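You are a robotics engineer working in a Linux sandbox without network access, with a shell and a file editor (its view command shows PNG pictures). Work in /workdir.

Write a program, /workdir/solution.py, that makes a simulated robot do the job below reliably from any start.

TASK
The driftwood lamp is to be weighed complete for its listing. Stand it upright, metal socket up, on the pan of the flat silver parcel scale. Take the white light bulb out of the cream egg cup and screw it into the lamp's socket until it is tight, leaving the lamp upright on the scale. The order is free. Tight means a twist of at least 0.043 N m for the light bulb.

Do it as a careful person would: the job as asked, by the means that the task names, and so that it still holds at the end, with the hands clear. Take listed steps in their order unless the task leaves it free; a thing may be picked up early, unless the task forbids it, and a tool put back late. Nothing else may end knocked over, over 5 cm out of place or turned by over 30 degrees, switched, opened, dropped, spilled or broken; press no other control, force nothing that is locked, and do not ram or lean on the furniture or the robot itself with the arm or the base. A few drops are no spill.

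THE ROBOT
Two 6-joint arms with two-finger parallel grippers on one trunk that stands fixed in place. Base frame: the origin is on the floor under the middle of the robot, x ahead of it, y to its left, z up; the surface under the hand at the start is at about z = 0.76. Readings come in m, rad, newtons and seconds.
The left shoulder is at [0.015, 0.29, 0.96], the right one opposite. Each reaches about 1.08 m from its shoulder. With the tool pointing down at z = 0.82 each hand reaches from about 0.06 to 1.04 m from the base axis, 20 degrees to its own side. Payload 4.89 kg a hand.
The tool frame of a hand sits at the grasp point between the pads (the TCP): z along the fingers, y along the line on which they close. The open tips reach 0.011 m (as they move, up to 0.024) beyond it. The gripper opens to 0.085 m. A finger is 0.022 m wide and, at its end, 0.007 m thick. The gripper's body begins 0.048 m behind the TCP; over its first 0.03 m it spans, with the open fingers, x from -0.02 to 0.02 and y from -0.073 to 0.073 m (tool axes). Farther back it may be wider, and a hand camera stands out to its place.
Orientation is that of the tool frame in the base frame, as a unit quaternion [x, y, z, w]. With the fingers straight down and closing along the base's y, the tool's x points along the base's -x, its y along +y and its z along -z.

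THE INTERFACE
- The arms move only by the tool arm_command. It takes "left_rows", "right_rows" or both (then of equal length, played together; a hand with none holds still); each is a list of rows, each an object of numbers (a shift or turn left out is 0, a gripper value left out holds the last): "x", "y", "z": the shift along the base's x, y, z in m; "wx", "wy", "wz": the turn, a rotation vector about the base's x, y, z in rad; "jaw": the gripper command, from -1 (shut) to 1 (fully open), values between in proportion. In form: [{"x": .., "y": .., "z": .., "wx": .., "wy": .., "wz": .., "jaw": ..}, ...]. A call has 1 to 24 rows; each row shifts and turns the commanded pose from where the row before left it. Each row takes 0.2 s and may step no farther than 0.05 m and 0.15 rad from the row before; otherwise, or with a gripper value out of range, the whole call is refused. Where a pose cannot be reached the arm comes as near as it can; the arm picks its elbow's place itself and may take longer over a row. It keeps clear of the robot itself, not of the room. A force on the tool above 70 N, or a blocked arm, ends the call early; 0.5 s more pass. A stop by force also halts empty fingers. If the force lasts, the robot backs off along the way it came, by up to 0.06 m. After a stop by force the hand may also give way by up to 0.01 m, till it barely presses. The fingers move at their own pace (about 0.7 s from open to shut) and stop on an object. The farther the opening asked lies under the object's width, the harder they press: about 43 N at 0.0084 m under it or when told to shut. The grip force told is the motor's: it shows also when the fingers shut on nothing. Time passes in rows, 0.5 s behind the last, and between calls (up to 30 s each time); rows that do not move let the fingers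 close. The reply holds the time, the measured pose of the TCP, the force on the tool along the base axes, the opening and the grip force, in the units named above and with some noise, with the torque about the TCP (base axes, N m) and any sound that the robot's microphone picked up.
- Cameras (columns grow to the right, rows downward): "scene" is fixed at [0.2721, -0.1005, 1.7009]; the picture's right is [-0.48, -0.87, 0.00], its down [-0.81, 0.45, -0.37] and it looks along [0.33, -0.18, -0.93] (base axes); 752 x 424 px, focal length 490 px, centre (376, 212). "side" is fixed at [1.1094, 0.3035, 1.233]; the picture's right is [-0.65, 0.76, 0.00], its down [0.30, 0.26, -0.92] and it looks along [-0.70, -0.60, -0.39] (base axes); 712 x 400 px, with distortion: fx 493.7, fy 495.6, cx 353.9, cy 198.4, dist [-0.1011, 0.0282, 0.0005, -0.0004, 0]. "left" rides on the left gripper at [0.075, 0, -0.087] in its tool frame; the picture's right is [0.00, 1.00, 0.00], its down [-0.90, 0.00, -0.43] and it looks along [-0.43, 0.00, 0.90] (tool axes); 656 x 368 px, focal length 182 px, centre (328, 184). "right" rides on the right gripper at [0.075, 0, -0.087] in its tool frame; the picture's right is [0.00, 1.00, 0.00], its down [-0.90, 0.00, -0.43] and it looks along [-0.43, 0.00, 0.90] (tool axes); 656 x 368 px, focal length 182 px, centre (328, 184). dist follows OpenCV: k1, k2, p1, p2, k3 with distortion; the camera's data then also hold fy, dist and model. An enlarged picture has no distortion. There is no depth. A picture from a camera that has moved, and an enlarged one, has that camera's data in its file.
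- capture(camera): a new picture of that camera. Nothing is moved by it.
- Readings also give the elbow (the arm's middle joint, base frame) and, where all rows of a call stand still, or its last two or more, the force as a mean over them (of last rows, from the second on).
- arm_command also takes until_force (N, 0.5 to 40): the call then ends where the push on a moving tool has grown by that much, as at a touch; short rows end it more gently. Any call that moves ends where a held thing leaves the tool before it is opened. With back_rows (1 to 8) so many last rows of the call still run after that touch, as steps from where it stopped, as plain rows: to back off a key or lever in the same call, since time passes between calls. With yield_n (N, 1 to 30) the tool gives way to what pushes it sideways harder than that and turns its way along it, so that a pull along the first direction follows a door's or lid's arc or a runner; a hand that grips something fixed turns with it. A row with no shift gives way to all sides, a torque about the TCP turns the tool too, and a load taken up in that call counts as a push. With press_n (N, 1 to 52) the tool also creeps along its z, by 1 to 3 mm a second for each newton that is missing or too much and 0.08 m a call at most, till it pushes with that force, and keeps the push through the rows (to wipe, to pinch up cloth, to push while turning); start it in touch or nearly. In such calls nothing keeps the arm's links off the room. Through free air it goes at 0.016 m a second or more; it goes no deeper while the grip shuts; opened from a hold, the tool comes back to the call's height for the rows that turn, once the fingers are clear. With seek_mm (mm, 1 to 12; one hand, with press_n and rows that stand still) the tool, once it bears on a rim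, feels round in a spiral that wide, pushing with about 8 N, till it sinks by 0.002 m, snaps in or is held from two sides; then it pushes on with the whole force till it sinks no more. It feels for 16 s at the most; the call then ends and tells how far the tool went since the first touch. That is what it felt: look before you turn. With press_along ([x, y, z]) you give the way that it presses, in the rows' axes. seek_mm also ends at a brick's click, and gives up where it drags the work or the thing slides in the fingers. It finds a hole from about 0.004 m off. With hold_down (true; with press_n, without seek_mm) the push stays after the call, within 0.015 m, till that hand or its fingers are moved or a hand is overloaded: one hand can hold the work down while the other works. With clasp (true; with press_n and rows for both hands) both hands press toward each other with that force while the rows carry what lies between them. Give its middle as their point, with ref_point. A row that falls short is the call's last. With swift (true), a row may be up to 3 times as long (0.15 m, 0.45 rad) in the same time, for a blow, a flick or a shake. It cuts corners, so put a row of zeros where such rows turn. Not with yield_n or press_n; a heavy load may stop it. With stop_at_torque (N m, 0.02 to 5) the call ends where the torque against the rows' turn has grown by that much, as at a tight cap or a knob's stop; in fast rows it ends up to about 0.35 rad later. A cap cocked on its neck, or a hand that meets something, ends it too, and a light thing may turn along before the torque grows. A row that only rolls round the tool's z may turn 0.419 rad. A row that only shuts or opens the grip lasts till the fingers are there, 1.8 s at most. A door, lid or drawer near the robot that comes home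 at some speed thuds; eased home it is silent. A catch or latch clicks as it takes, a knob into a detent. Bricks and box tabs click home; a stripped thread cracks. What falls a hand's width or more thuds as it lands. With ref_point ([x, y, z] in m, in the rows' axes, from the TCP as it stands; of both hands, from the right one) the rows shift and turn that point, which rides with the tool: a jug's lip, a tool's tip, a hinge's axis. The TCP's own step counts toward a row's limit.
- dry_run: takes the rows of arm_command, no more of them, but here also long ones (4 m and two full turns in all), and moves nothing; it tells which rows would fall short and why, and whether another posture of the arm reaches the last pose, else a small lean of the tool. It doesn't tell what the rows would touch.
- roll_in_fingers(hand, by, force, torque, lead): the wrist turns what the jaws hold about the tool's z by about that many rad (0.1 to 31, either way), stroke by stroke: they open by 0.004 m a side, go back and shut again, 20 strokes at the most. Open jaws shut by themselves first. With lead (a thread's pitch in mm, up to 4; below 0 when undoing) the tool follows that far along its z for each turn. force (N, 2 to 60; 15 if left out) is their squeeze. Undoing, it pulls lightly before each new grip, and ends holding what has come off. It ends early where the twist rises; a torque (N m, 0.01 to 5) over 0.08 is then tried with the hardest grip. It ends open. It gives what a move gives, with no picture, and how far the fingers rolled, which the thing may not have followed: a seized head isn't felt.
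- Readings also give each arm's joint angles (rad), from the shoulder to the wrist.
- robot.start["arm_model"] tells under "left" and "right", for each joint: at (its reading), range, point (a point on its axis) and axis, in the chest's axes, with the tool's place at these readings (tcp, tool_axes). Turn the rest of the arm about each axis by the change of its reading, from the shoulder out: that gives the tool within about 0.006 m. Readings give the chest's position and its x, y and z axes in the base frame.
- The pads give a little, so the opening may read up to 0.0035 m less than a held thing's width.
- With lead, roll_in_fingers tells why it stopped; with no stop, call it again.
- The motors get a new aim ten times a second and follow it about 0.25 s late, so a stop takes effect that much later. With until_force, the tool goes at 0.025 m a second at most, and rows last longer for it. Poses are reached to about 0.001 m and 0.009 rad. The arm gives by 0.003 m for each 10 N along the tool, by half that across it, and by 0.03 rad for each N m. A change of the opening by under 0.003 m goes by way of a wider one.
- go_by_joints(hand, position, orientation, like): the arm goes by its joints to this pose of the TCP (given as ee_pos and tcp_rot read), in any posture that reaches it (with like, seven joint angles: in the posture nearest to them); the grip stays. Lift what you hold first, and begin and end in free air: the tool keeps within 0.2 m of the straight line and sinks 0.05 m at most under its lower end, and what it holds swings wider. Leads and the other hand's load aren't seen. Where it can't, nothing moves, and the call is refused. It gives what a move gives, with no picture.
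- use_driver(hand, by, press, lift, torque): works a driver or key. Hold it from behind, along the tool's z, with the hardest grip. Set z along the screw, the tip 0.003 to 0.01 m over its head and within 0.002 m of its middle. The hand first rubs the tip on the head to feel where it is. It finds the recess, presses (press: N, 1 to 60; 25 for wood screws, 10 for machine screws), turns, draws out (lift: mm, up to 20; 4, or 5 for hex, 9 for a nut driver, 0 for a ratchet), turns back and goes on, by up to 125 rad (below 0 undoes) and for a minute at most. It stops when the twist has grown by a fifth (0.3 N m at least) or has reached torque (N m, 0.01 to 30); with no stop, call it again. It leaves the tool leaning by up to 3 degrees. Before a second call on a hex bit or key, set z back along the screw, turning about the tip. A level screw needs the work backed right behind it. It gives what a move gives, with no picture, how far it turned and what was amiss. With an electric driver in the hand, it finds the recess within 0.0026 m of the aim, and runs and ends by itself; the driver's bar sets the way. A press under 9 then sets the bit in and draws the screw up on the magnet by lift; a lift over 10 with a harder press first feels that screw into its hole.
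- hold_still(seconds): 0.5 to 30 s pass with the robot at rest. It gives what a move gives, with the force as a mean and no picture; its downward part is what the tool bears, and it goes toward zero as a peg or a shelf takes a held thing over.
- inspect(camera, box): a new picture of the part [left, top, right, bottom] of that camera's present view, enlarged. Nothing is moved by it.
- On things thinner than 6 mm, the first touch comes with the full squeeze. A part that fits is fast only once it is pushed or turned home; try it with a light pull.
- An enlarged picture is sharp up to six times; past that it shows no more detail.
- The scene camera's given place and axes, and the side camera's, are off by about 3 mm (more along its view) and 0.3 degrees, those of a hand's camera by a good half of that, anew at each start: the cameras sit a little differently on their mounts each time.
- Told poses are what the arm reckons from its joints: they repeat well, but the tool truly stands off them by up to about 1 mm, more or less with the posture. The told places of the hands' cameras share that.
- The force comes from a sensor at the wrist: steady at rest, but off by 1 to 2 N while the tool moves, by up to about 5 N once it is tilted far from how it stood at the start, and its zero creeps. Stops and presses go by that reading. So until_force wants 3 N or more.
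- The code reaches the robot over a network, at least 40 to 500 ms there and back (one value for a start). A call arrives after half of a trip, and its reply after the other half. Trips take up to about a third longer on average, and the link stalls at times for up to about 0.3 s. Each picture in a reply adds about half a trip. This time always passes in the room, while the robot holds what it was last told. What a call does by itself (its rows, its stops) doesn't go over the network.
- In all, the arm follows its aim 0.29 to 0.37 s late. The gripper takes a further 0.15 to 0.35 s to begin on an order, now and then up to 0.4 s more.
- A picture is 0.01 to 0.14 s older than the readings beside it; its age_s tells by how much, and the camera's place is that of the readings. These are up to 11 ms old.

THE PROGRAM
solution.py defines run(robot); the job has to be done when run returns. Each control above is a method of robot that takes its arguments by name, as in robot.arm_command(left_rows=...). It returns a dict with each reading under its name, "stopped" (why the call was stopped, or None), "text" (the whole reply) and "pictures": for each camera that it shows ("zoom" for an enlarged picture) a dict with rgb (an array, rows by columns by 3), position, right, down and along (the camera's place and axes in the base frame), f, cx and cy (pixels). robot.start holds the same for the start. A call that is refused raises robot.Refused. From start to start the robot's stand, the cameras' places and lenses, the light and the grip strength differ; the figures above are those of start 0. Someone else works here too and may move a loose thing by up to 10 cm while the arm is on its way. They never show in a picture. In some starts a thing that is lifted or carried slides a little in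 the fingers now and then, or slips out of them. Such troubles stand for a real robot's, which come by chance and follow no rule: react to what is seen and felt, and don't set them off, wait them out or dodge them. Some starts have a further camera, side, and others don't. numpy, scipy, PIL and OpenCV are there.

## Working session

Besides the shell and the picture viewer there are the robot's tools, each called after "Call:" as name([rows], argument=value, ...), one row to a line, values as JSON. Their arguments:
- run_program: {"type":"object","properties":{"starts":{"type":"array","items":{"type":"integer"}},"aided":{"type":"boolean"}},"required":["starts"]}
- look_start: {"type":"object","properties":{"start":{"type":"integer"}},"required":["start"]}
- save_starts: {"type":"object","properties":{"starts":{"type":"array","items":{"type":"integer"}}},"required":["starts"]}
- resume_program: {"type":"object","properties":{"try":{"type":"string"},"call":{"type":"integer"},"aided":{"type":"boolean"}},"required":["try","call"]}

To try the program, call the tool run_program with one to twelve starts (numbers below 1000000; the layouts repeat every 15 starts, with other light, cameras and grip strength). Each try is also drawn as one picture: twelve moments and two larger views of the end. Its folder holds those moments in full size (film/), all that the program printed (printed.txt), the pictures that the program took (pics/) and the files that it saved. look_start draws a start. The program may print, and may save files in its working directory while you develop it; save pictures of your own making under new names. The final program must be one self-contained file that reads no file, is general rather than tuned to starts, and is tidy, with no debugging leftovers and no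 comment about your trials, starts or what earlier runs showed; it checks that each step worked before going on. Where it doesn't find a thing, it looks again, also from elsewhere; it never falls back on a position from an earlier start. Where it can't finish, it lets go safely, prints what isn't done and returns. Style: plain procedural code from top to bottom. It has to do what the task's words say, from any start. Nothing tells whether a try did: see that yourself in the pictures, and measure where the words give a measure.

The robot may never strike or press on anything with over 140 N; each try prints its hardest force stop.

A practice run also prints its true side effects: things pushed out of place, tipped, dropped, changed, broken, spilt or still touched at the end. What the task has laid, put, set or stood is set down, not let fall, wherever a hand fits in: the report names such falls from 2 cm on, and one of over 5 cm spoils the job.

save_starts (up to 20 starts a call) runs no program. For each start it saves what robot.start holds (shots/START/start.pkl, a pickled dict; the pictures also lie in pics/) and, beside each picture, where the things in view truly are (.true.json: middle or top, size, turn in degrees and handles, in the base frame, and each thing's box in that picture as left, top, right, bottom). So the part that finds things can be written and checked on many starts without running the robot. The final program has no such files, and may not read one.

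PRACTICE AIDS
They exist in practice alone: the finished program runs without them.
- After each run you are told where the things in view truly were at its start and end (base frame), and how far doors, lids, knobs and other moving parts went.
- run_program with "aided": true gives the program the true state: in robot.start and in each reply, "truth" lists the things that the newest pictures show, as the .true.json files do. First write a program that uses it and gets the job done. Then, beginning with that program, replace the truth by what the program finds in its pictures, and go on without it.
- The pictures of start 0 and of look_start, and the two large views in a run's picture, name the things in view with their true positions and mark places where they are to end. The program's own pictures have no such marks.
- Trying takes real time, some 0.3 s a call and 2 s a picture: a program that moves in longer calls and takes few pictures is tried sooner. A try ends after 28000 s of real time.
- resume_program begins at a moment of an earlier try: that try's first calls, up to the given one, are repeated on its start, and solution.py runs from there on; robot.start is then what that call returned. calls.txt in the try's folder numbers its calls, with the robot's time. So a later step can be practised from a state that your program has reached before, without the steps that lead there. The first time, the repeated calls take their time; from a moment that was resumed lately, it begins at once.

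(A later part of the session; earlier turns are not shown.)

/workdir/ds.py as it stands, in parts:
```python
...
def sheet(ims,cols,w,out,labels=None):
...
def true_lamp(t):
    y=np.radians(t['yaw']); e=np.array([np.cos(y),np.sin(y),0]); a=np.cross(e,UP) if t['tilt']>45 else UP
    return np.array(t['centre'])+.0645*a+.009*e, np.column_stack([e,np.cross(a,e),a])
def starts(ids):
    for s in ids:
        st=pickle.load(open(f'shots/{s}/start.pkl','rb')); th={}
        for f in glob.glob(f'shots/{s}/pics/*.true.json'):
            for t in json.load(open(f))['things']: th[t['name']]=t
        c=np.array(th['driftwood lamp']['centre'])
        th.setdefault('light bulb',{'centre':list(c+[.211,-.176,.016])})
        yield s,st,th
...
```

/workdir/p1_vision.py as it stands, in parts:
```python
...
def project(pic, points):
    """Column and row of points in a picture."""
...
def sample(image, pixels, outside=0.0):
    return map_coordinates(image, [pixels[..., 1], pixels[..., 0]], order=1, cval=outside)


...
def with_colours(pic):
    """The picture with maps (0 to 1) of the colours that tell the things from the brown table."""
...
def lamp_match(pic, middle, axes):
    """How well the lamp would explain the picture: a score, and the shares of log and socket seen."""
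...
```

```bash
cd /workdir && ls -la && cat p1_vision.py
```

```text
total 108
drwxr-xr-x  7 agent agent  4096 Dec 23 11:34 .
drwxr-xr-x 22 root  root   4096 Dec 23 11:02 ..
-rw-r--r--  1 agent agent  3575 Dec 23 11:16 dev_lib.py
-rw-r--r--  1 agent agent  1459 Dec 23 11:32 ds.py
-rw-r--r--  1 agent agent  1014 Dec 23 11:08 e1.py
-rw-r--r--  1 agent agent  2133 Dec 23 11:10 e2.py
-rw-r--r--  1 agent agent  1834 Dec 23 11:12 e3.py
-rw-r--r--  1 agent agent   763 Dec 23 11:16 e4.py
-rw-r--r--  1 agent agent  6139 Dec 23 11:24 e5.py
-rw-r--r--  1 agent agent   507 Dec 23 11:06 mont.py
drwxr-xr-x  2 agent agent  4096 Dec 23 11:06 my
-rw-r--r--  1 agent agent 14787 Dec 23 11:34 p1_vision.py
drwxr-xr-x  2 agent agent  4096 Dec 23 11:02 pics
drwxr-xr-x 15 agent agent  4096 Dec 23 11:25 runs
drwxr-xr-x 22 agent agent  4096 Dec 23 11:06 shots
-rw-r--r--  1 agent agent  9714 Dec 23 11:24 solution.py
drwxr-xr-x  3 agent agent  4096 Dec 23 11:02 start0
-rw-r--r--  1 agent agent   692 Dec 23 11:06 summ.py
-rw-r--r--  1 agent agent  1301 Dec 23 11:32 t1.py
-rw-r--r--  1 agent agent   906 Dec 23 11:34 t2.py
-rw-r--r--  1 agent agent   625 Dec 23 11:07 tile.py
"""Stand the driftwood lamp on the parcel scale and screw the light bulb into it.

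The right hand does the work; the left one only makes room. Things are found by fitting
their shapes to the pictures. Lengths are in metres, angles in radians, axes are the base's.
"""
import cv2
import numpy as np
from scipy.ndimage import map_coordinates
from scipy.optimize import least_squares
from scipy.spatial.transform import Rotation

UP = np.array([0.0, 0.0, 1.0])
TABLE_Z = 0.76
SHOULDER = np.array([0.015, -0.29])
REACH = 1.02

LAMP_HEIGHT = 0.129
LOG_HALF_WIDTH = 0.043      # half the distance between the log's two sawn faces
LOG_MIDDLE = np.array([-0.009, 0.0, -0.093])    # from the socket's mouth, in the lamp's axes
SOCKET_RADIUS = 0.0175
RIM_INNER_RADIUS = 0.015    # of the yellow liner in the socket's mouth

SCALE_HALF = np.array([0.11, 0.085])
PAN_Z = TABLE_Z + 0.018
PAN_OFFSET = 0.018          # from the scale's middle, away from its display

GLOBE_RADIUS = 0.03
GLOBE_TO_TIP = 0.0765
GLOBE_IN_CUP_Z = TABLE_Z + 0.083


# ---------------------------------------------------------------- geometry and pictures

def unit(v):
    return v / np.linalg.norm(v, axis=-1, keepdims=True)


def turn(rotation_vector):
    return Rotation.from_rotvec(rotation_vector).as_matrix()


def heading(angle):
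    return np.array([np.cos(angle), np.sin(angle), 0.0])


def azimuth(v, near=0.0):
    """The direction of v about the vertical, within half a turn of near."""
    return near + (np.arctan2(v[1], v[0]) - near + np.pi) % (2 * np.pi) - np.pi


def circle(radius, count):
    return radius * np.array([heading(a) for a in np.linspace(0, 2 * np.pi, count, endpoint=False)])


def grid(middle, radius, step, z):
    """Points at height z, within radius of middle and within the arm's reach."""
    line = np.arange(-radius, radius + step / 2, step)
    offsets = np.stack(np.meshgrid(line, line), -1).reshape(-1, 2)
    points = middle[:2] + offsets[np.linalg.norm(offsets, axis=1) <= radius]
    points = points[(np.linalg.norm(points - SHOULDER, axis=1) < REACH) & (points[:, 0] > 0.3)]
    return np.column_stack([points, np.full(len(points), z)])


def project(pic, points):
    """Column and row of points in a picture."""
    d = points - pic["position"]
    flat = np.stack([d @ pic["right"], d @ pic["down"]], -1)
    flat = flat / np.maximum(d @ pic["along"], 0.01)[..., None]
    if "dist" in pic:
        r2 = np.minimum((flat ** 2).sum(-1, keepdims=True), 1.5)
        flat = flat * (1 + pic["dist"][0] * r2 + pic["dist"][1] * r2 ** 2)
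    return flat * [pic["f"], pic.get("fy", pic["f"])] + [pic["cx"] - 0.5, pic["cy"] - 0.5]


def sample(image, pixels, outside=0.0):
    return map_coordinates(image, [pixels[..., 1], pixels[..., 0]], order=1, cval=outside)


def ramp(values, zero, one):
    return np.clip((values - zero) / (one - zero), 0, 1)


def with_colours(pic):
    """The picture with maps (0 to 1) of the colours that tell the things from the brown table."""
    smooth = cv2.GaussianBlur(np.asarray(pic["rgb"], np.float32) / 255, (0, 0), 0.8)
    hue, saturation, value = cv2.split(cv2.cvtColor(smooth, cv2.COLOR_RGB2HSV))
    brown = hue[(saturation > 0.5) & (value > 0.1) & (hue < 32)]
    if brown.size > 0.1 * hue.size:
        hue = hue - np.clip(np.percentile(brown, 30) - 22, -4, 4)       # the camera's colour cast
    return dict(
        pic, smooth=smooth, value=value, lit=ramp(value, 0.08, 0.2),
        wood=ramp(hue, 30, 36) * ramp(hue, 60, 52) * ramp(saturation, 0.22, 0.34),
        yellow=ramp(hue, 42, 49) * ramp(hue, 80, 68) * ramp(saturation, 0.2, 0.35) * ramp(value, 0.15, 0.3),
        grey=ramp(saturation, 0.5, 0.34) * ramp(value, 0.14, 0.26),
        white=ramp(saturation, 0.44, 0.3) * ramp(value, 0.3, 0.5))


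def snap(pic, image, outline, guess, reaches):
    """Fit the parameters of outline(parameters), a closed curve in space, to the image's edges.

    In a one-channel image an edge is a fall from inside to outside, in a colour image any change.
    Gives the parameters and the share of the curve that lies on an edge.
    """
    params = np.array(guess, float)
    for reach in reaches:
        pixels = project(pic, outline(params))
        normals = unit(np.roll(pixels, -1, 0) - np.roll(pixels, 1, 0) + 1e-9)[:, ::-1] * [1, -1]
        normals *= np.sign(((pixels - pixels.mean(0)) * normals).sum())
        steps = np.arange(-reach, reach + 0.01, 0.25)
        spokes = pixels[:, None] + steps[:, None] * normals[:, None]
        falls = [sample(c, spokes - normals[:, None], np.nan) - sample(c, spokes + normals[:, None], np.nan)
                 for c in cv2.split(image)]
        strength = np.nan_to_num(falls[0] if len(falls) == 1 else np.linalg.norm(falls, axis=0))
        strength = cv2.GaussianBlur(strength, (9, 1), 2)
        best = np.argmax(strength * (1 - 0.3 * (steps / max(reach, 8)) ** 2), axis=1)
        clear = (strength.max(1) > 0.025) & (best > 0) & (best < len(steps) - 1)
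        if clear.sum() < 0.2 * len(clear):
            return params, 0.0
        edges = pixels + steps[best, None] * normals
        fit = least_squares(lambda p: ((project(pic, outline(p)) - edges) * normals).sum(1)[clear],
                            params, loss="cauchy", f_scale=max(0.5, reach / 8), x_scale="jac", max_nfev=60)
        params = fit.x
    return params, (abs(fit.fun) < 1.2).sum() / len(clear)


def climb(score, guess, steps, rounds):
    """Raise score(parameters) by steps that are halved round by round."""
    params, best = np.array(guess, float), score(guess)
    for size in 0.5 ** np.arange(rounds):
        for _ in range(12):
            before = best
            for step in np.vstack([np.diag(steps), -np.diag(steps)]) * size:
                value = score(params + step)
                if value > best:
                    params, best = params + step, value
            if best == before:
                break
    return best, params


def peaks(points, scores, count, apart, least):
    """The best-scoring points that lie apart from each other."""
    found, scores = [], scores.copy()
    while len(found) < count and len(scores) and scores.max() > least:
        found.append(points[np.argmax(scores)])
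        scores[np.linalg.norm(points - found[-1], axis=1) < apart] = least
    return found


# ---------------------------------------------------------------- the lamp in a picture
# Its axes: x toward the end where the cord leaves, y along the switch, z out of the socket.

def lamp_shape():
    """Points round the log (a slanted oval tube) and round the socket, from the log's middle."""
    ring = circle(1, 20)
    oval = (np.sign(ring) * abs(ring) ** 0.85)[:, [0, 2, 1]] * [0.062, 0, 0.035]
    face = np.array([0.021, LOG_HALF_WIDTH, 0])
    mouth = SOCKET_RADIUS * ring - LOG_MIDDLE
    return np.vstack([oval + face, oval - face]), np.vstack([mouth, mouth - 0.05 * UP])


LOG_POINTS, SOCKET_POINTS = lamp_shape()


def lamp_axes(yaw, side):
    """side is 0 for the upright lamp, and 1 or -1 for the lamp on one of its sawn faces."""
    return turn(yaw * UP) @ turn([side * np.pi / 2, 0, 0])


def lamp_match(pic, middle, axes):
    """How well the lamp would explain the picture: a score, and the shares of log and socket seen."""
    parts = [project(pic, middle + points @ axes.T) for points in (LOG_POINTS, SOCKET_POINTS)]
    size = pic["value"].shape[::-1]
    low = np.clip(np.vstack(parts).min(0), 0, size).astype(int)
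    high = np.clip(np.vstack(parts).max(0) + 2, 0, size).astype(int)
    if min(high - low) < 4:
        return -1.0, 0.0, 0.0
    window = np.s_[low[1]:high[1], low[0]:high[0]]
    labels = np.zeros((high - low)[::-1], np.uint8)
    for k in (0, 1) if (pic["position"] - middle) @ axes[:, 2] > 0.035 else (1, 0):
        cv2.fillConvexPoly(labels, cv2.convexHull(((parts[k] - low) * 16).astype(np.int32)), k + 1, shift=4)
    lit, wood = pic["lit"][window], pic["wood"][window]
    metal = pic["grey"][window] * (1 - wood)
    area = [lit[labels == k].sum() + 1 for k in (1, 2)]
    share = [(lit * wood)[labels == 1].sum() / area[0], (lit * metal)[labels == 2].sum() / area[1]]
    decimetre = 0.1 * pic["f"] / max((middle - pic["position"]) @ pic["along"], 0.05)
    return (area[0] * (2 * share[0] - 1) + area[1] * (2 * share[1] - 0.7)) / decimetre ** 2, *share


def rim_in(pic, near, radius):
    """The middle of the upright socket's mouth, from its yellow liner, or None."""
    ring = circle(RIM_INNER_RADIUS + 0.001, 24)
    places = np.vstack([grid(near, radius, 0.001, near[2] + dz) for dz in (-0.018, -0.009, 0, 0.009, 0.018)])
    if not len(places):
        return None
    on, beside = (sample(pic["yellow"], project(pic, places[:, None] + k * ring)).mean(1) for k in (1, 0.8))
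    red, green, blue = cv2.split(pic["smooth"])
    inner = circle(RIM_INNER_RADIUS, 72)
    mouth, support = snap(pic, blue - np.minimum(red, green), lambda p: p + inner,
                          places[np.argmax(on - beside)], (6, 4, 3))
    liner = sample(pic["yellow"], project(pic, mouth + ring)).mean()
    return mouth if support > 0.55 and liner > 0.4 and abs(mouth[2] - near[2]) < 0.035 else None


def lamp_in(pic, near, radius):
    """The lamp as its mouth, its axes and whether it is upright, or None."""
    places = grid(near, radius, 0.01, TABLE_Z + LOG_HALF_WIDTH)
    if not len(places):
        return None
    disc = np.vstack([circle(0.02, 6), circle(0.04, 14)])
    woody = sample(pic["wood"] * pic["lit"], project(pic, places[:, None] + disc)).mean(1)
    fits = []
    for place in peaks(places, woody, 4, 0.09, 0.35):
        for side in (0, 1, -1):
            z = TABLE_Z + (LOG_HALF_WIDTH if side else LAMP_HEIGHT + LOG_MIDDLE[2])

            def score(p):
                return lamp_match(pic, np.array([p[0], p[1], z]), lamp_axes(p[2], side))[0]

            for half in (0, np.pi):
                guess = max(([*place[:2], half + yaw] for yaw in np.arange(0, np.pi, 0.3)), key=score)
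                value, p = climb(score, guess, [0.008, 0.008, 0.16], 4)
                fits.append((value, np.array([p[0], p[1], z]), lamp_axes(p[2], side), side))
    for _, middle, axes, side in sorted(fits, key=lambda fit: -fit[0]):
        _, wood, metal = lamp_match(pic, middle, axes)
        beyond = cv2.convexHull(project(pic, middle + 1.4 * LOG_POINTS @ axes.T).astype(np.float32))[:, 0]
        if wood > 0.7 and metal > 0.3 and sample(pic["wood"] * pic["lit"], beyond).mean() < 0.25:
            return {"mouth": middle - axes @ LOG_MIDDLE, "axes": axes, "upright": side == 0}
    return None


def lamp_close_in(pic, near, radius):
    """As lamp_in; of an upright lamp the rim is measured too, which tells its two ends apart."""
    lamp = lamp_in(pic, near, radius)
    if lamp is None or not lamp["upright"]:
        return lamp
    mouth = rim_in(pic, lamp["mouth"], 0.035)
    if mouth is None:
        return None

    def score(p):
        axes = lamp_axes(p[0], 0)
        return lamp_match(pic, mouth + axes @ LOG_MIDDLE, axes)[0]

    fits = [climb(score, [azimuth(end * lamp["axes"][:, 0])], [0.08], 3) for end in (1, -1)]
    return {"mouth": mouth, "axes": lamp_axes(max(fits, key=lambda fit: fit[0])[1][0], 0), "upright": True}


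# ---------------------------------------------------------------- the scale in a picture

def scale_border(margin, count):
    """Points round the scale's top, margin outside its edge, in its own axes."""
    ring = circle(1, count)
    return ring / (abs(ring) ** 12).sum(1, keepdims=True) ** (1 / 12) * [*(SCALE_HALF + margin), 0]


def pan_in(pic, near, radius):
    """The middle of the scale's pan, or None."""
    places = grid(near, radius, 0.01, PAN_Z)
    if not len(places):
        return None
    places = places[sample(pic["grey"], project(pic, places[:, None] + circle(0.07, 12))).mean(1) > 0.3]
    if not len(places):
        return None
    fits = []
    for yaw in np.arange(0, np.pi, np.pi / 24):
        inside, outside = (project(pic, places[:, None] + scale_border(m, 36) @ turn(yaw * UP).T)
                           for m in (-0.012, 0.012))
        scores = (sample(pic["grey"], inside) * (1 - sample(pic["grey"], outside, 1.0))).mean(1)
        fits.append((scores.max(), *places[np.argmax(scores), :2], yaw))
    border = scale_border(0, 96)
    (x, y, yaw), support = snap(pic, pic["smooth"][..., 2], lambda p: [p[0], p[1], PAN_Z] + border @ turn(p[2] * UP).T,
                                max(fits)[1:], (8, 4))
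    if max(fits)[0] < 0.6 or support < 0.3:
        return None
    middle = np.array([x, y, PAN_Z])
    strip = np.array([[a, b, 0] for a in np.arange(0.072, 0.098, 0.002) for b in np.arange(-0.066, 0.067, 0.002)])
    green = pic["smooth"][..., 1] - np.maximum(pic["smooth"][..., 0], pic["smooth"][..., 2])
    ends = [np.percentile(sample(green, project(pic, middle + end * strip @ turn(yaw * UP).T), -1.0), 85)
            for end in (1, -1)]
    return middle - np.sign(ends[0] - ends[1]) * PAN_OFFSET * heading(yaw)


# ---------------------------------------------------------------- the bulb in a picture

def globe_outline(pic, centres, radius, count):
    """The outline that a ball shows to the camera, for one centre or for many."""
    sight = centres - pic["position"]
    across = unit(np.cross(sight, pic["down"]))[..., None, :]
    other = np.cross(unit(sight)[..., None, :], across)
    widen = 1 / np.sqrt(np.maximum(1 - radius ** 2 / (sight ** 2).sum(-1), 0.1))[..., None, None]
    ring = circle(radius, count)
    return centres[..., None, :] + widen * (ring[:, :1] * across + ring[:, 1:2] * other)


def fit_globe(pic, guess, reaches):
    """The centre of the bulb's globe near guess, or None. Its distance follows from its size."""
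    centre, support = snap(pic, pic["smooth"], lambda p: globe_outline(pic, p, GLOBE_RADIUS, 90), guess, reaches)
    return centre if support > 0.55 else None


def globe_in(pic, near, radius, heights=(GLOBE_IN_CUP_Z, TABLE_Z + GLOBE_RADIUS)):
    """The centre of a white ball of the globe's size at one of these heights, or None."""
    places = np.vstack([grid(near, radius, 0.004, z) for z in heights])
    places = places[sample(pic["white"], project(pic, places)) > 0.5]
    if not len(places):
        return None
    core, inside, outside = (
        sample(pic["white"], project(pic, globe_outline(pic, places, k * GLOBE_RADIUS, 20)), 0.5).mean(1)
        for k in (0.45, 0.85, 1.2))
    for guess in peaks(places, np.minimum(core, inside) - outside, 3, 0.05, 0.4):
        distance = np.linalg.norm(guess - pic["position"])
        centre = fit_globe(pic, guess, (max(4, 0.006 * pic["f"] / distance), 4, 3))
        if centre is not None and min(abs(centre[2] - z) for z in heights) < 0.008 + 0.06 * distance:
            return centre
    return None
```

```bash
cd /workdir && cat dev_lib.py && cat e5.py
```

```text
import numpy as np, pickle, json, cv2
from scipy.spatial.transform import Rotation as Rot
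S={}
def unit(v):
    v=np.asarray(v,float); return v/np.linalg.norm(v)
def note(r):
    if 'time_s' in r: S.update({k:v for k,v in r.items() if k!='pictures'})
    return r
def pose(h): return np.array(S[h+'_ee_pos']), Rot.from_quat(S[h+'_tcp_rot']).as_matrix()
def frame(z,x):
    z=unit(z); x=np.asarray(x,float); x=unit(x-z*(x@z)); return np.column_stack([x,np.cross(z,x),z])
DOWN=frame([0,0,-1],[-1,0,0])
def rv(v): return Rot.from_rotvec(v).as_matrix()
def proj(p,X):
    d=np.array(X)-p['position']; z=d@p['along']
    return p['cx']+p['f']*(d@p['right'])/z, p['cy']+p['f']*(d@p['down'])/z, z
def row(d=(0,0,0),w=(0,0,0),jaw=None):
    r=dict(zip(['x','y','z','wx','wy','wz'],[float(a) for a in list(d)+list(w)]))
    if jaw is not None: r['jaw']=float(jaw)
    return r
def st(h,tag=''):
    p,R=pose(h)
    print(tag,h[0],'t',S['time_s'],p,'z',R[:,2].round(3),'F',S.get(h+'_ft_force'),'T',S[h+'_torque'],'w',S[h+'_width'],S[h+'_finger_force'],'q',np.round(S[h+'_joint angles'],2), S['stopped'] or '')
def move(robot,h,pos,R=None,jaw=None,step=0.045,turn=0.14,**kw):
    p,R0=pose(h)
    if R is None: R=R0
    d=np.array(pos)-p; w=Rot.from_matrix(R@R0.T).as_rotvec()
    n=int(max(1,np.ceil(np.linalg.norm(d)/step),np.ceil(np.linalg.norm(w)/turn)))
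    rows=[row(d/n,w/n,jaw)]*n
    for i in range(0,n,24):
        r=note(robot.arm_command(**{h+'_rows':rows[i:i+24]},**kw))
        if r['stopped']: print('STOPPED',r['stopped']); break
    return r
def grip(robot,h,jaw):
    return note(robot.arm_command(**{h+'_rows':[row(jaw=jaw)]}))
def zoom(robot,cam,X,r,p=None):
    p=p or robot.capture(camera=cam)['pictures'][cam]
    u,v,z=proj(p,X); h=r*p['f']/z
    H,W=p['rgb'].shape[:2]
    return robot.inspect(camera=cam,box=[int(max(0,u-h)),int(max(0,v-h)),int(min(W,u+h)),int(min(H,v+h))])
CAM=np.array([0.075,0,-0.087])
def handcam(h):
    p,R=pose(h)
    return dict(position=p+R@CAM,right=R@[0,1,0],down=R@[-.9027,0,-.4303],along=R@[-.4303,0,.9027],f=181.9,cx=328,cy=184,rgb=np.zeros((368,656,1)))
def truth(r,name):
    for t in r.get('truth',[]):
        if t['name']==name: return t
def extra(r):
    return [l for l in r['text'].split('\n') if not l.startswith(('left_','right_','chest','time_s'))]
np.set_printoptions(precision=4,suppress=True,linewidth=200)
def path(robot,h,poses,jaw=None,**kw):
    p,R=pose(h); rows=[]
    for q,Q in poses:
        rows.append(row(q-p,Rot.from_matrix(Q@R.T).as_rotvec(),jaw)); p,R=q,Q
    for i in range(0,len(rows),24):
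        r=note(robot.arm_command(**{h+'_rows':rows[i:i+24]},**kw))
        if r['stopped']: print('STOPPED',r['stopped']); break
    return r
def tr(robot,names,cam='scene'):
    r=robot.capture(camera=cam)
    for n in names:
        t=truth(r,n)
        if t: print('   T',{k:v for k,v in t.items() if k not in('box','size','handles','shut_open')})
    return r
def still(robot,h,s=1,tag=''):
    r=note(robot.hold_still(seconds=s)); print(tag,'mean',r[h+'_mean force'],r[h+'_torque'],extra(r)); return r
def avg(robot,h,n=8):
    T=[];F=[]
    for i in range(n):
        r=note(robot.hold_still(seconds=.5)); T.append(r[h+'_torque']); F.append(r[h+'_mean force'])
    return np.mean(T,0).round(3),np.std(T,0).round(3),np.mean(F,0).round(1)
def brief(robot,cam):
    r=robot.capture(camera=cam); o=[]
    for n in ['light bulb','driftwood lamp','centre contact']:
        t=truth(r,n)
        if t: o.append(f"{n[:4]} {t['centre']} {t.get('yaw',t.get('now'))} {t.get('tilt','')}")
    return ' | '.join(o)
UP=np.array([0,0,1.]); DATA=[]; KNOWN={}
def orient(psi,tilt=0): return rv(UP*psi)@rv(np.array([0,tilt,0.]))@DOWN
def angles(h):
    p,R=pose(h); q=S[h+'_joint angles']
    g=q[0]-q[6] if h=='right' else q[6]-q[0]
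    psi=np.arctan2(-R[0,1],R[1,1]); psi+=2*np.pi*np.round((g-psi)/(2*np.pi))
    z=rv(-UP*psi)@R[:,2]
    return psi,np.arctan2(-z[0],-z[2])
def go(robot,h,pos,psi=None,tilt=0,jaw=None,step=.045,turn=.13,**kw):
    p,R=pose(h); a,b=angles(h); psi=a if psi is None else psi
    pos=np.array(pos); n=int(max(1,np.ceil(np.linalg.norm(pos-p)/step),np.ceil(np.hypot(psi-a,tilt-b)/turn)))
    return path(robot,h,[(p+(pos-p)*t,orient(a+(psi-a)*t,b+(tilt-b)*t)) for t in np.arange(1,n+1)/n],jaw,**kw)
def shot(robot,tag,cam,X=None,r=None):
    if X is None: q=robot.capture(camera=cam); p=q['pictures'][cam]
    else:
        try: q=zoom(robot,cam,X,r,handcam(cam) if cam in('left','right') else robot.start['pictures'][cam]); p=q['pictures']['zoom']
        except robot.Refused as e: print(e); return
    for t in q['truth']: KNOWN[t['name']]=t
    keep=['light bulb','driftwood lamp','centre contact','lamp switch','parcel scale','china egg cup']
    p=dict(p); p['rgb']=cv2.imencode('.png',p['rgb'])[1]
    DATA.append(dict(tag=tag,cam=cam,pic=p,truth={k:KNOWN[k] for k in keep if k in KNOWN},pose=pose('right')))
    pickle.dump(DATA,open('data.pkl','wb'))
    print(' ',tag,S['time_s'],S['right_ee_pos'],S['right_width'],S['right_finger_force'],*[f"| {t['name'][:5]} {t['centre']} {t['yaw']} {t['tilt']}" for t in q['truth'] if t['name'] in('light bulb','driftwood lamp')])
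def lamp():
    t=KNOWN['driftwood lamp']; y=np.radians(t['yaw'])%(2*np.pi); e=np.array([np.cos(y),np.sin(y),0]); a=np.cross(e,UP) if t['tilt']>45 else UP
    return np.array(t['centre'])+.0645*a+.009*e,a,y,t['tilt']>45
def J(w): return w/.0425-1
def run(robot):
    note(robot.start); h='right'
    for t in robot.start['truth']: KNOWN[t['name']]=t
    go(robot,'left',[.42,.40,1.08],0)
    P=np.array(KNOWN['parcel scale pan']['top'])
    for k in range(5):
        shot(robot,'scene','scene'); M,a,y,lying=lamp()
        if lying:
            psi=y-1.5*np.pi; al=np.radians(30)
            go(robot,h,M-a*.09+UP*.17,psi); shot(robot,'top',h); shot(robot,'topz',h,M-a*.06,.1); shot(robot,'scenez','scene',M,.13)
            for i in range(3):
                M,a,y,lying=lamp(); psi=y-1.5*np.pi; G=M-a*.018; R=orient(psi,-al)
                go(robot,h,G-R[:,2]*.08,psi,-al,jaw=.7); shot(robot,'pre',h,M-a*.03,.08)
                if np.linalg.norm(lamp()[0]-M)<.003: break
            go(robot,h,G,psi,-al,step=.015); shot(robot,'at',h); grip(robot,h,-1)
            go(robot,h,G+UP*.01,psi,-al,step=.005); shot(robot,'held',h)
            kk=np.cross(a,UP); C=M-a*.085; ps=[]
            for ph in np.linspace(0,np.pi/2+.04,17)[1:]:
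                Q=rv(kk*ph); m=C+Q@(M-C); m[2]=.76+.012+.129*np.sin(ph)+.043*abs(np.cos(ph))
                ps.append((m+Q@(G-M),Q@R))
            path(robot,h,ps); shot(robot,'turned',h)
            p,_=pose(h); r=move(robot,h,p-UP*.025,step=.002,until_force=4); st(h,'down')
            grip(robot,h,.7); move(robot,h,p+UP*.06); go(robot,h,p+UP*.08,psi); shot(robot,'up',h,p-UP*.04,.1)
            continue
        if np.linalg.norm(M[:2]-P[:2])<.03: break
        psi=y-1.5*np.pi
        for i in range(3):
            M,a,y,lying=lamp(); psi=y-.5*np.pi; G=M-UP*.014
            go(robot,h,G+UP*.08,psi,jaw=.7); shot(robot,'up2',h,M-UP*.04,.1)
            if np.linalg.norm(lamp()[0]-M)<.003: break
        go(robot,h,G,psi,step=.015); grip(robot,h,-1); go(robot,h,G+UP*.03,psi,step=.01); shot(robot,'held2',h)
        y2=np.radians(100); e=np.array([np.cos(y2),np.sin(y2),0]); z=G[2]+.03
        r=go(robot,h,[P[0]+.02,P[1]+.2,z],y2-np.pi/2-.3,step=.025); shot(robot,'near',h); shot(robot,'nearscene','scene')
        if S['right_width']<.02: go(robot,h,pose(h)[0]+UP*.1,jaw=.7); continue
        P=np.array(KNOWN['parcel scale pan']['top']); T=P+e*.009; T[2]=z
        go(robot,h,T,y2-np.pi/2,step=.02); shot(robot,'over',h)
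        if S['right_width']<.02: go(robot,h,pose(h)[0]+UP*.1,jaw=.7); continue
        move(robot,h,T-UP*.025,step=.002,until_force=4); st(h,'down'); grip(robot,h,1); go(robot,h,T+UP*.1); shot(robot,'placed',h)
    M,a,y,lying=lamp()
    for psi in(1.3,1.3-np.pi):
        go(robot,h,M+UP*.05,psi); shot(robot,'rim',h,M,.035)
    go(robot,h,[.68,-.25,1.02],0,jaw=1); shot(robot,'survey',h)
    for i in range(3):
        B=np.array(KNOWN['light bulb']['centre'])+UP*.0235
        go(robot,h,B+UP*.08,0); shot(robot,'bulb',h,B,.06)
        if np.linalg.norm(np.array(KNOWN['light bulb']['centre'])+UP*.0235-B)<.003: break
    go(robot,h,B-UP*.003,0,step=.02); grip(robot,h,J(.053) if robot.start['left_ee_pos'][2]>1.04 else -1); shot(robot,'bheld',h,B-UP*.015,.055)
    go(robot,h,B+UP*.06,0,step=.012); shot(robot,'blift',h,pose(h)[0]-UP*.015,.055)
    go(robot,h,M+[.1,.06,.1],0,step=.03); shot(robot,'bnear',h,pose(h)[0]-UP*.015,.055)
    if S['right_width']<.04:
        still(robot,h,3); shot(robot,'lost',h); shot(robot,'lost','scene'); return
    M=lamp()[0]
    go(robot,h,M+UP*.095,0,step=.02); shot(robot,'bover',h,pose(h)[0]-UP*.03,.055)
    go(robot,h,M+UP*.08,2.3); shot(robot,'bover2',h,pose(h)[0]-UP*.03,.055)
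    go(robot,h,M+UP*.05,2.3,step=.002,until_force=3); st(h,'touch'); shot(robot,'btouch',h,pose(h)[0]-UP*.03,.055)
    for i in range(7):
        n=int((3.0-S['right_joint angles'][6])/.26)
        r=note(robot.arm_command(right_rows=[row()]*3,press_n=6 if i==0 else 10,hold_down=True))
        r=note(robot.arm_command(right_rows=[row(w=-UP*.26)]*n,press_n=6 if i==0 else 10,hold_down=True,stop_at_torque=.08)); st(h,'stroke'); print(brief(robot,h))
        if r['stopped']:
            T=avg(robot,h,5); print(*T)
            if T[0][2]>.08: break
        z=pose(h)[0][2]
        grip(robot,h,J(.075)); go(robot,h,[M[0],M[1],z],2.4,turn=.14); grip(robot,h,J(.053))
    grip(robot,h,1); p=pose(h)[0]; go(robot,h,p+UP*.09); go(robot,h,p+UP*.09,0); shot(robot,'end',h); shot(robot,'endz',h,p,.06)
    go(robot,h,[.4,-.15,1.1],0); shot(robot,'endscene','scene')
```

```bash
cd /workdir && cat ds.py && cat t2.py && cat tile.py && ls runs && ls my | head -80
```

```text
import pickle, cv2, numpy as np, glob, json
def load(run):
    D=pickle.load(open(f'{run}/data.pkl','rb'))
    for d in D: d['pic']['rgb']=cv2.imdecode(d['pic']['rgb'],1); d['run']=run.split('/')[-1]
    return D
def sheet(ims,cols,w,out,labels=None):
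    L=[]
    for i,im in enumerate(ims):
        if im.ndim==2: im=np.dstack([np.clip(im*255,0,255).astype(np.uint8)]*3)
        im=np.ascontiguousarray(cv2.resize(im,(w,int(w*.5625)),interpolation=cv2.INTER_AREA)[:,:,::-1])
        if labels: cv2.putText(im,str(labels[i]),(3,12),0,0.4,(0,255,255),1)
        L.append(im)
    while len(L)%cols: L.append(L[0]*0)
    cv2.imwrite(out,np.vstack([np.hstack(L[i:i+cols]) for i in range(0,len(L),cols)]))
UP=np.array([0,0,1.])
def true_lamp(t):
    y=np.radians(t['yaw']); e=np.array([np.cos(y),np.sin(y),0]); a=np.cross(e,UP) if t['tilt']>45 else UP
    return np.array(t['centre'])+.0645*a+.009*e, np.column_stack([e,np.cross(a,e),a])
def starts(ids):
    for s in ids:
        st=pickle.load(open(f'shots/{s}/start.pkl','rb')); th={}
        for f in glob.glob(f'shots/{s}/pics/*.true.json'):
            for t in json.load(open(f))['things']: th[t['name']]=t
        c=np.array(th['driftwood lamp']['centre'])
        th.setdefault('light bulb',{'centre':list(c+[.211,-.176,.016])})
        yield s,st,th
def pj(p,X):
    d=np.asarray(X)-p['position']; z=d@p['along']
    return np.stack([p['cx']+p['f']*(d@p['right'])/z, p['cy']+p['f']*(d@p['down'])/z],-1)
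from ds import *
import p1_vision as V, time, sys
np.set_printoptions(precision=1,suppress=True,linewidth=200)
def lerr(l,t):
    if l is None: return 'None'
    M,R=true_lamp(t); k=0 if l['upright'] else 2
    return f"{(l['mouth']-M)*1000} {'U' if l['upright'] else 'L'}{'' if l['upright']==(t['tilt']<45) else '!!!'} {np.degrees(V.azimuth(l['axes'][:,k],V.azimuth(R[:,k]))-V.azimuth(R[:,k])):.0f} {'' if l['axes'][:,0]@R[:,0]>0 else 'flip'}"
def err(a,b): return 'None' if a is None else str((a-np.array(b))*1000)
if __name__=='__main__':
  for s,st,th in starts(range(20)):
    t0=time.time(); p=V.with_colours(st['pictures']['scene'])
    print(s,lerr(V.lamp_in(p,V.SHOULDER,V.REACH),th['driftwood lamp']),'| pan',err(V.pan_in(p,V.SHOULDER,V.REACH),th['parcel scale pan']['top']),'| bulb',err(V.globe_in(p,V.SHOULDER,V.REACH),np.array(th['light bulb']['centre'])+[0,0,.0235]),round(time.time()-t0,1))
import sys, cv2, numpy as np
out=sys.argv[1]; cols=int(sys.argv[2]); w=int(sys.argv[3])
ims=[]
for f in sys.argv[4:]:
    im=cv2.imread(f); im=cv2.resize(im,(w,int(im.shape[0]*w/im.shape[1])),interpolation=cv2.INTER_AREA if w<im.shape[1] else cv2.INTER_CUBIC)
    p=f.split('/'); cv2.putText(im,(p[1][:16]+' ' if len(p)>2 else '')+p[-1][:-4],(3,12),0,0.4,(0,255,255),1); ims.append(im)
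rows=[]
for i in range(0,len(ims),cols):
    r=ims[i:i+cols]; h=max(a.shape[0] for a in r)
    R=np.zeros((h,w*cols,3),np.uint8)
    for j,a in enumerate(r): R[:a.shape[0],j*w:(j+1)*w]=a
    rows.append(R)
cv2.imwrite(out,np.vstack(rows))
002_start0
003_start0
004_start0
005_start0
006_start0
007_start1
007_start2
007_start3
007_start4
007_start5
007_start6
007_start7
007_start8
a.png
b.png
c.png
```

```bash
cd /workdir && nproc && cat > t3.py <<'EOF'
from ds import *
import p1_vision as V
ims=[];L=[]
for s,st,th in starts([0,3,4,8,9,10,11,12,14]):
    ims.append(st['pictures']['scene']['rgb']); L.append(s)
sheet(ims,3,640,'my/a.png',L)
EOF
python3 t3.py
```

```text
2
```

View /workdir/my/a.png

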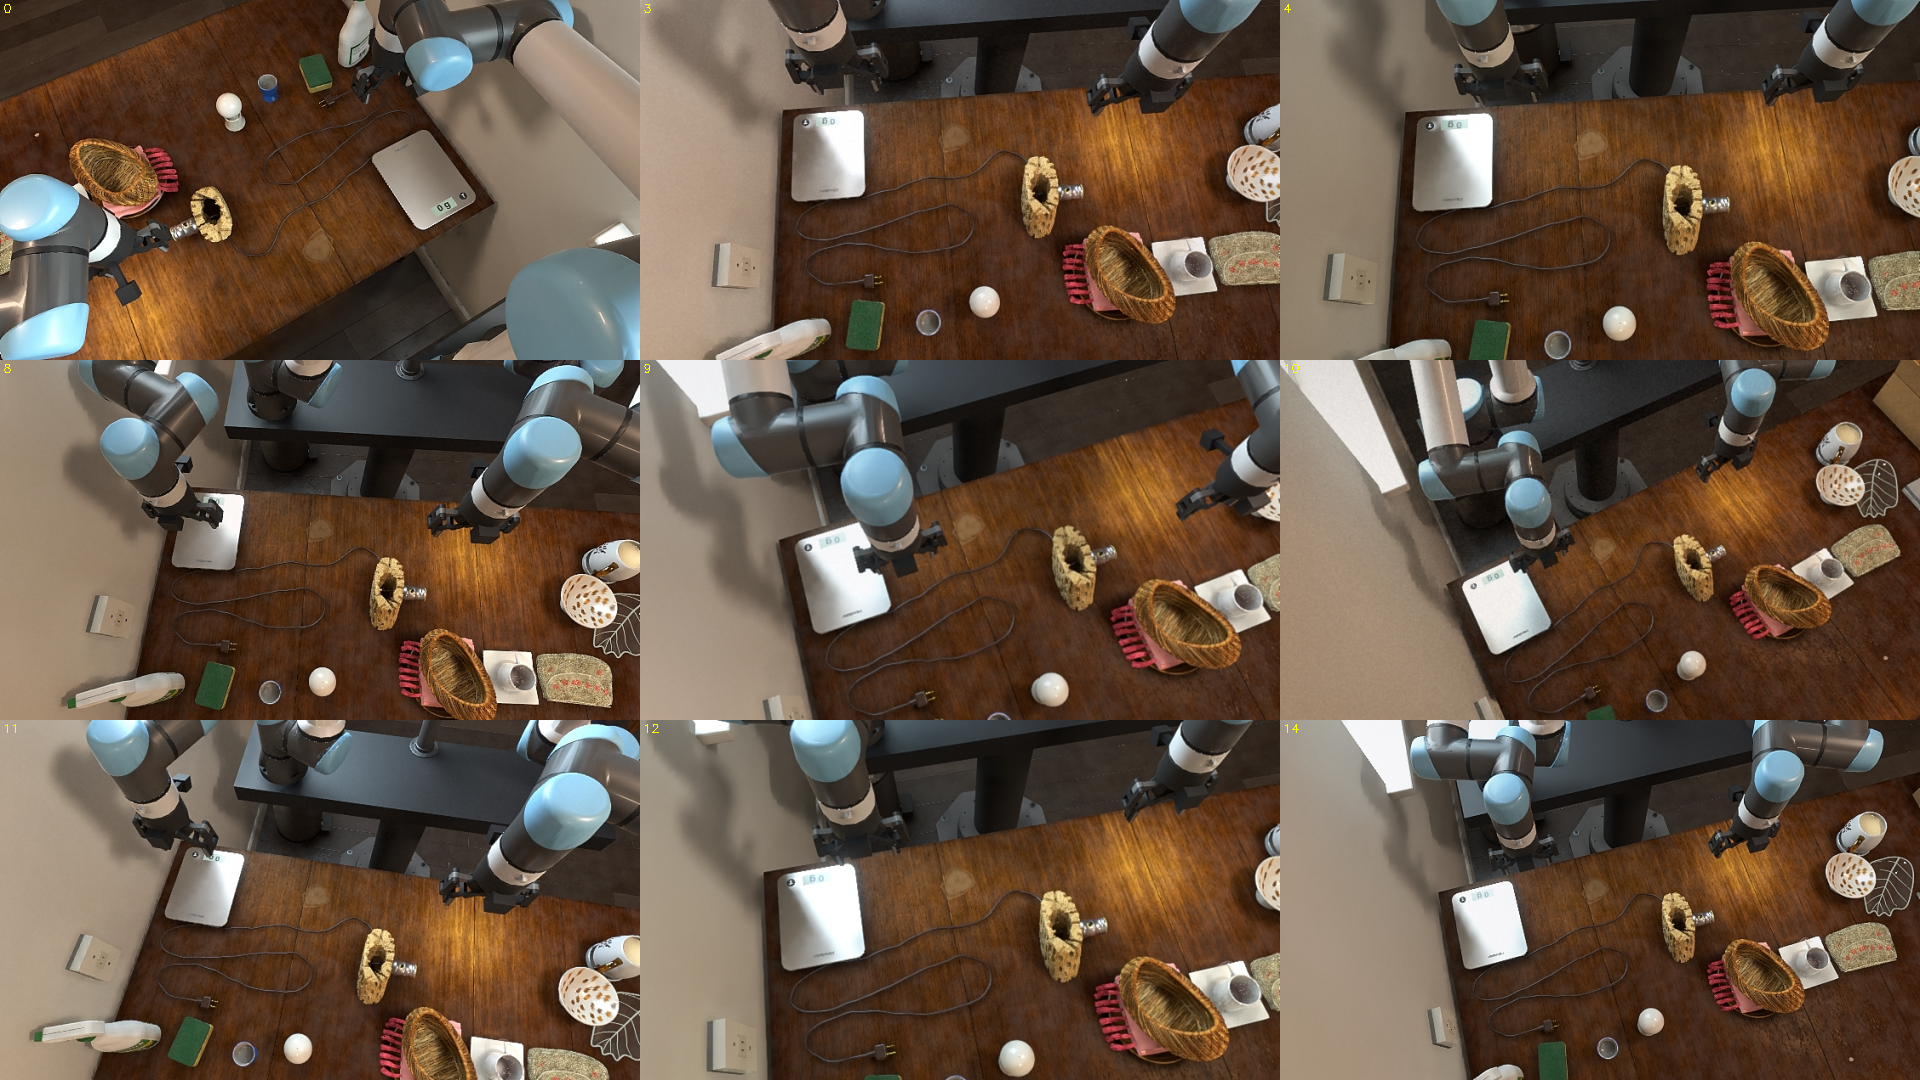

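```bash
cd /workdir && cat > t3.py <<'EOF'
from ds import *
import p1_vision as V
ims=[];L=[]
for s,st,th in starts(range(20)):
    p=V.with_colours(st['pictures']['scene'])
    M,R=true_lamp(th['driftwood lamp']); mid=M+R@V.LOG_MIDDLE
    beyond = cv2.convexHull(V.project(p, mid + 1.4 * V.LOG_POINTS @ R.T).astype(np.float32))[:, 0]
    print(s,np.round(V.lamp_match(p,mid,R),2),V.sample(p["wood"] * p["lit"], beyond).mean().round(2))
    if s in (3,8,10,12):
        ims+= [p['rgb'],p['wood']*p['lit'],p['grey']]; L+=[s]*3
sheet(ims,3,600,'my/a.png',L)
EOF
python3 t3.py
```

```text
0 [0.62 0.83 0.7 ] 0.01
1 [0.65 0.89 0.58] 0.0
2 [0.69 0.89 0.67] 0.04
3 [0.31 0.59 0.61] 0.0
4 [0.46 0.64 0.68] 0.04
5 [0.6  0.74 0.81] 0.0
6 [0.79 0.83 0.54] 0.0
7 [0.69 0.75 0.74] 0.0
8 [0.15 0.52 0.59] 0.01
9 [0.59 0.71 0.59] 0.0
10 [0.51 0.67 0.63] 0.05
11 [0.45 0.62 0.71] 0.0
12 [0.58 0.68 0.72] 0.03
13 [0.85 0.83 0.71] 0.0
14 [0.44 0.63 0.67] 0.0
15 [0.54 0.71 0.54] 0.0
16 [0.83 0.91 0.72] 0.0
17 [0.64 0.72 0.66] 0.0
18 [0.63 0.83 0.62] 0.0
19 [0.59 0.7  0.71] 0.0
```

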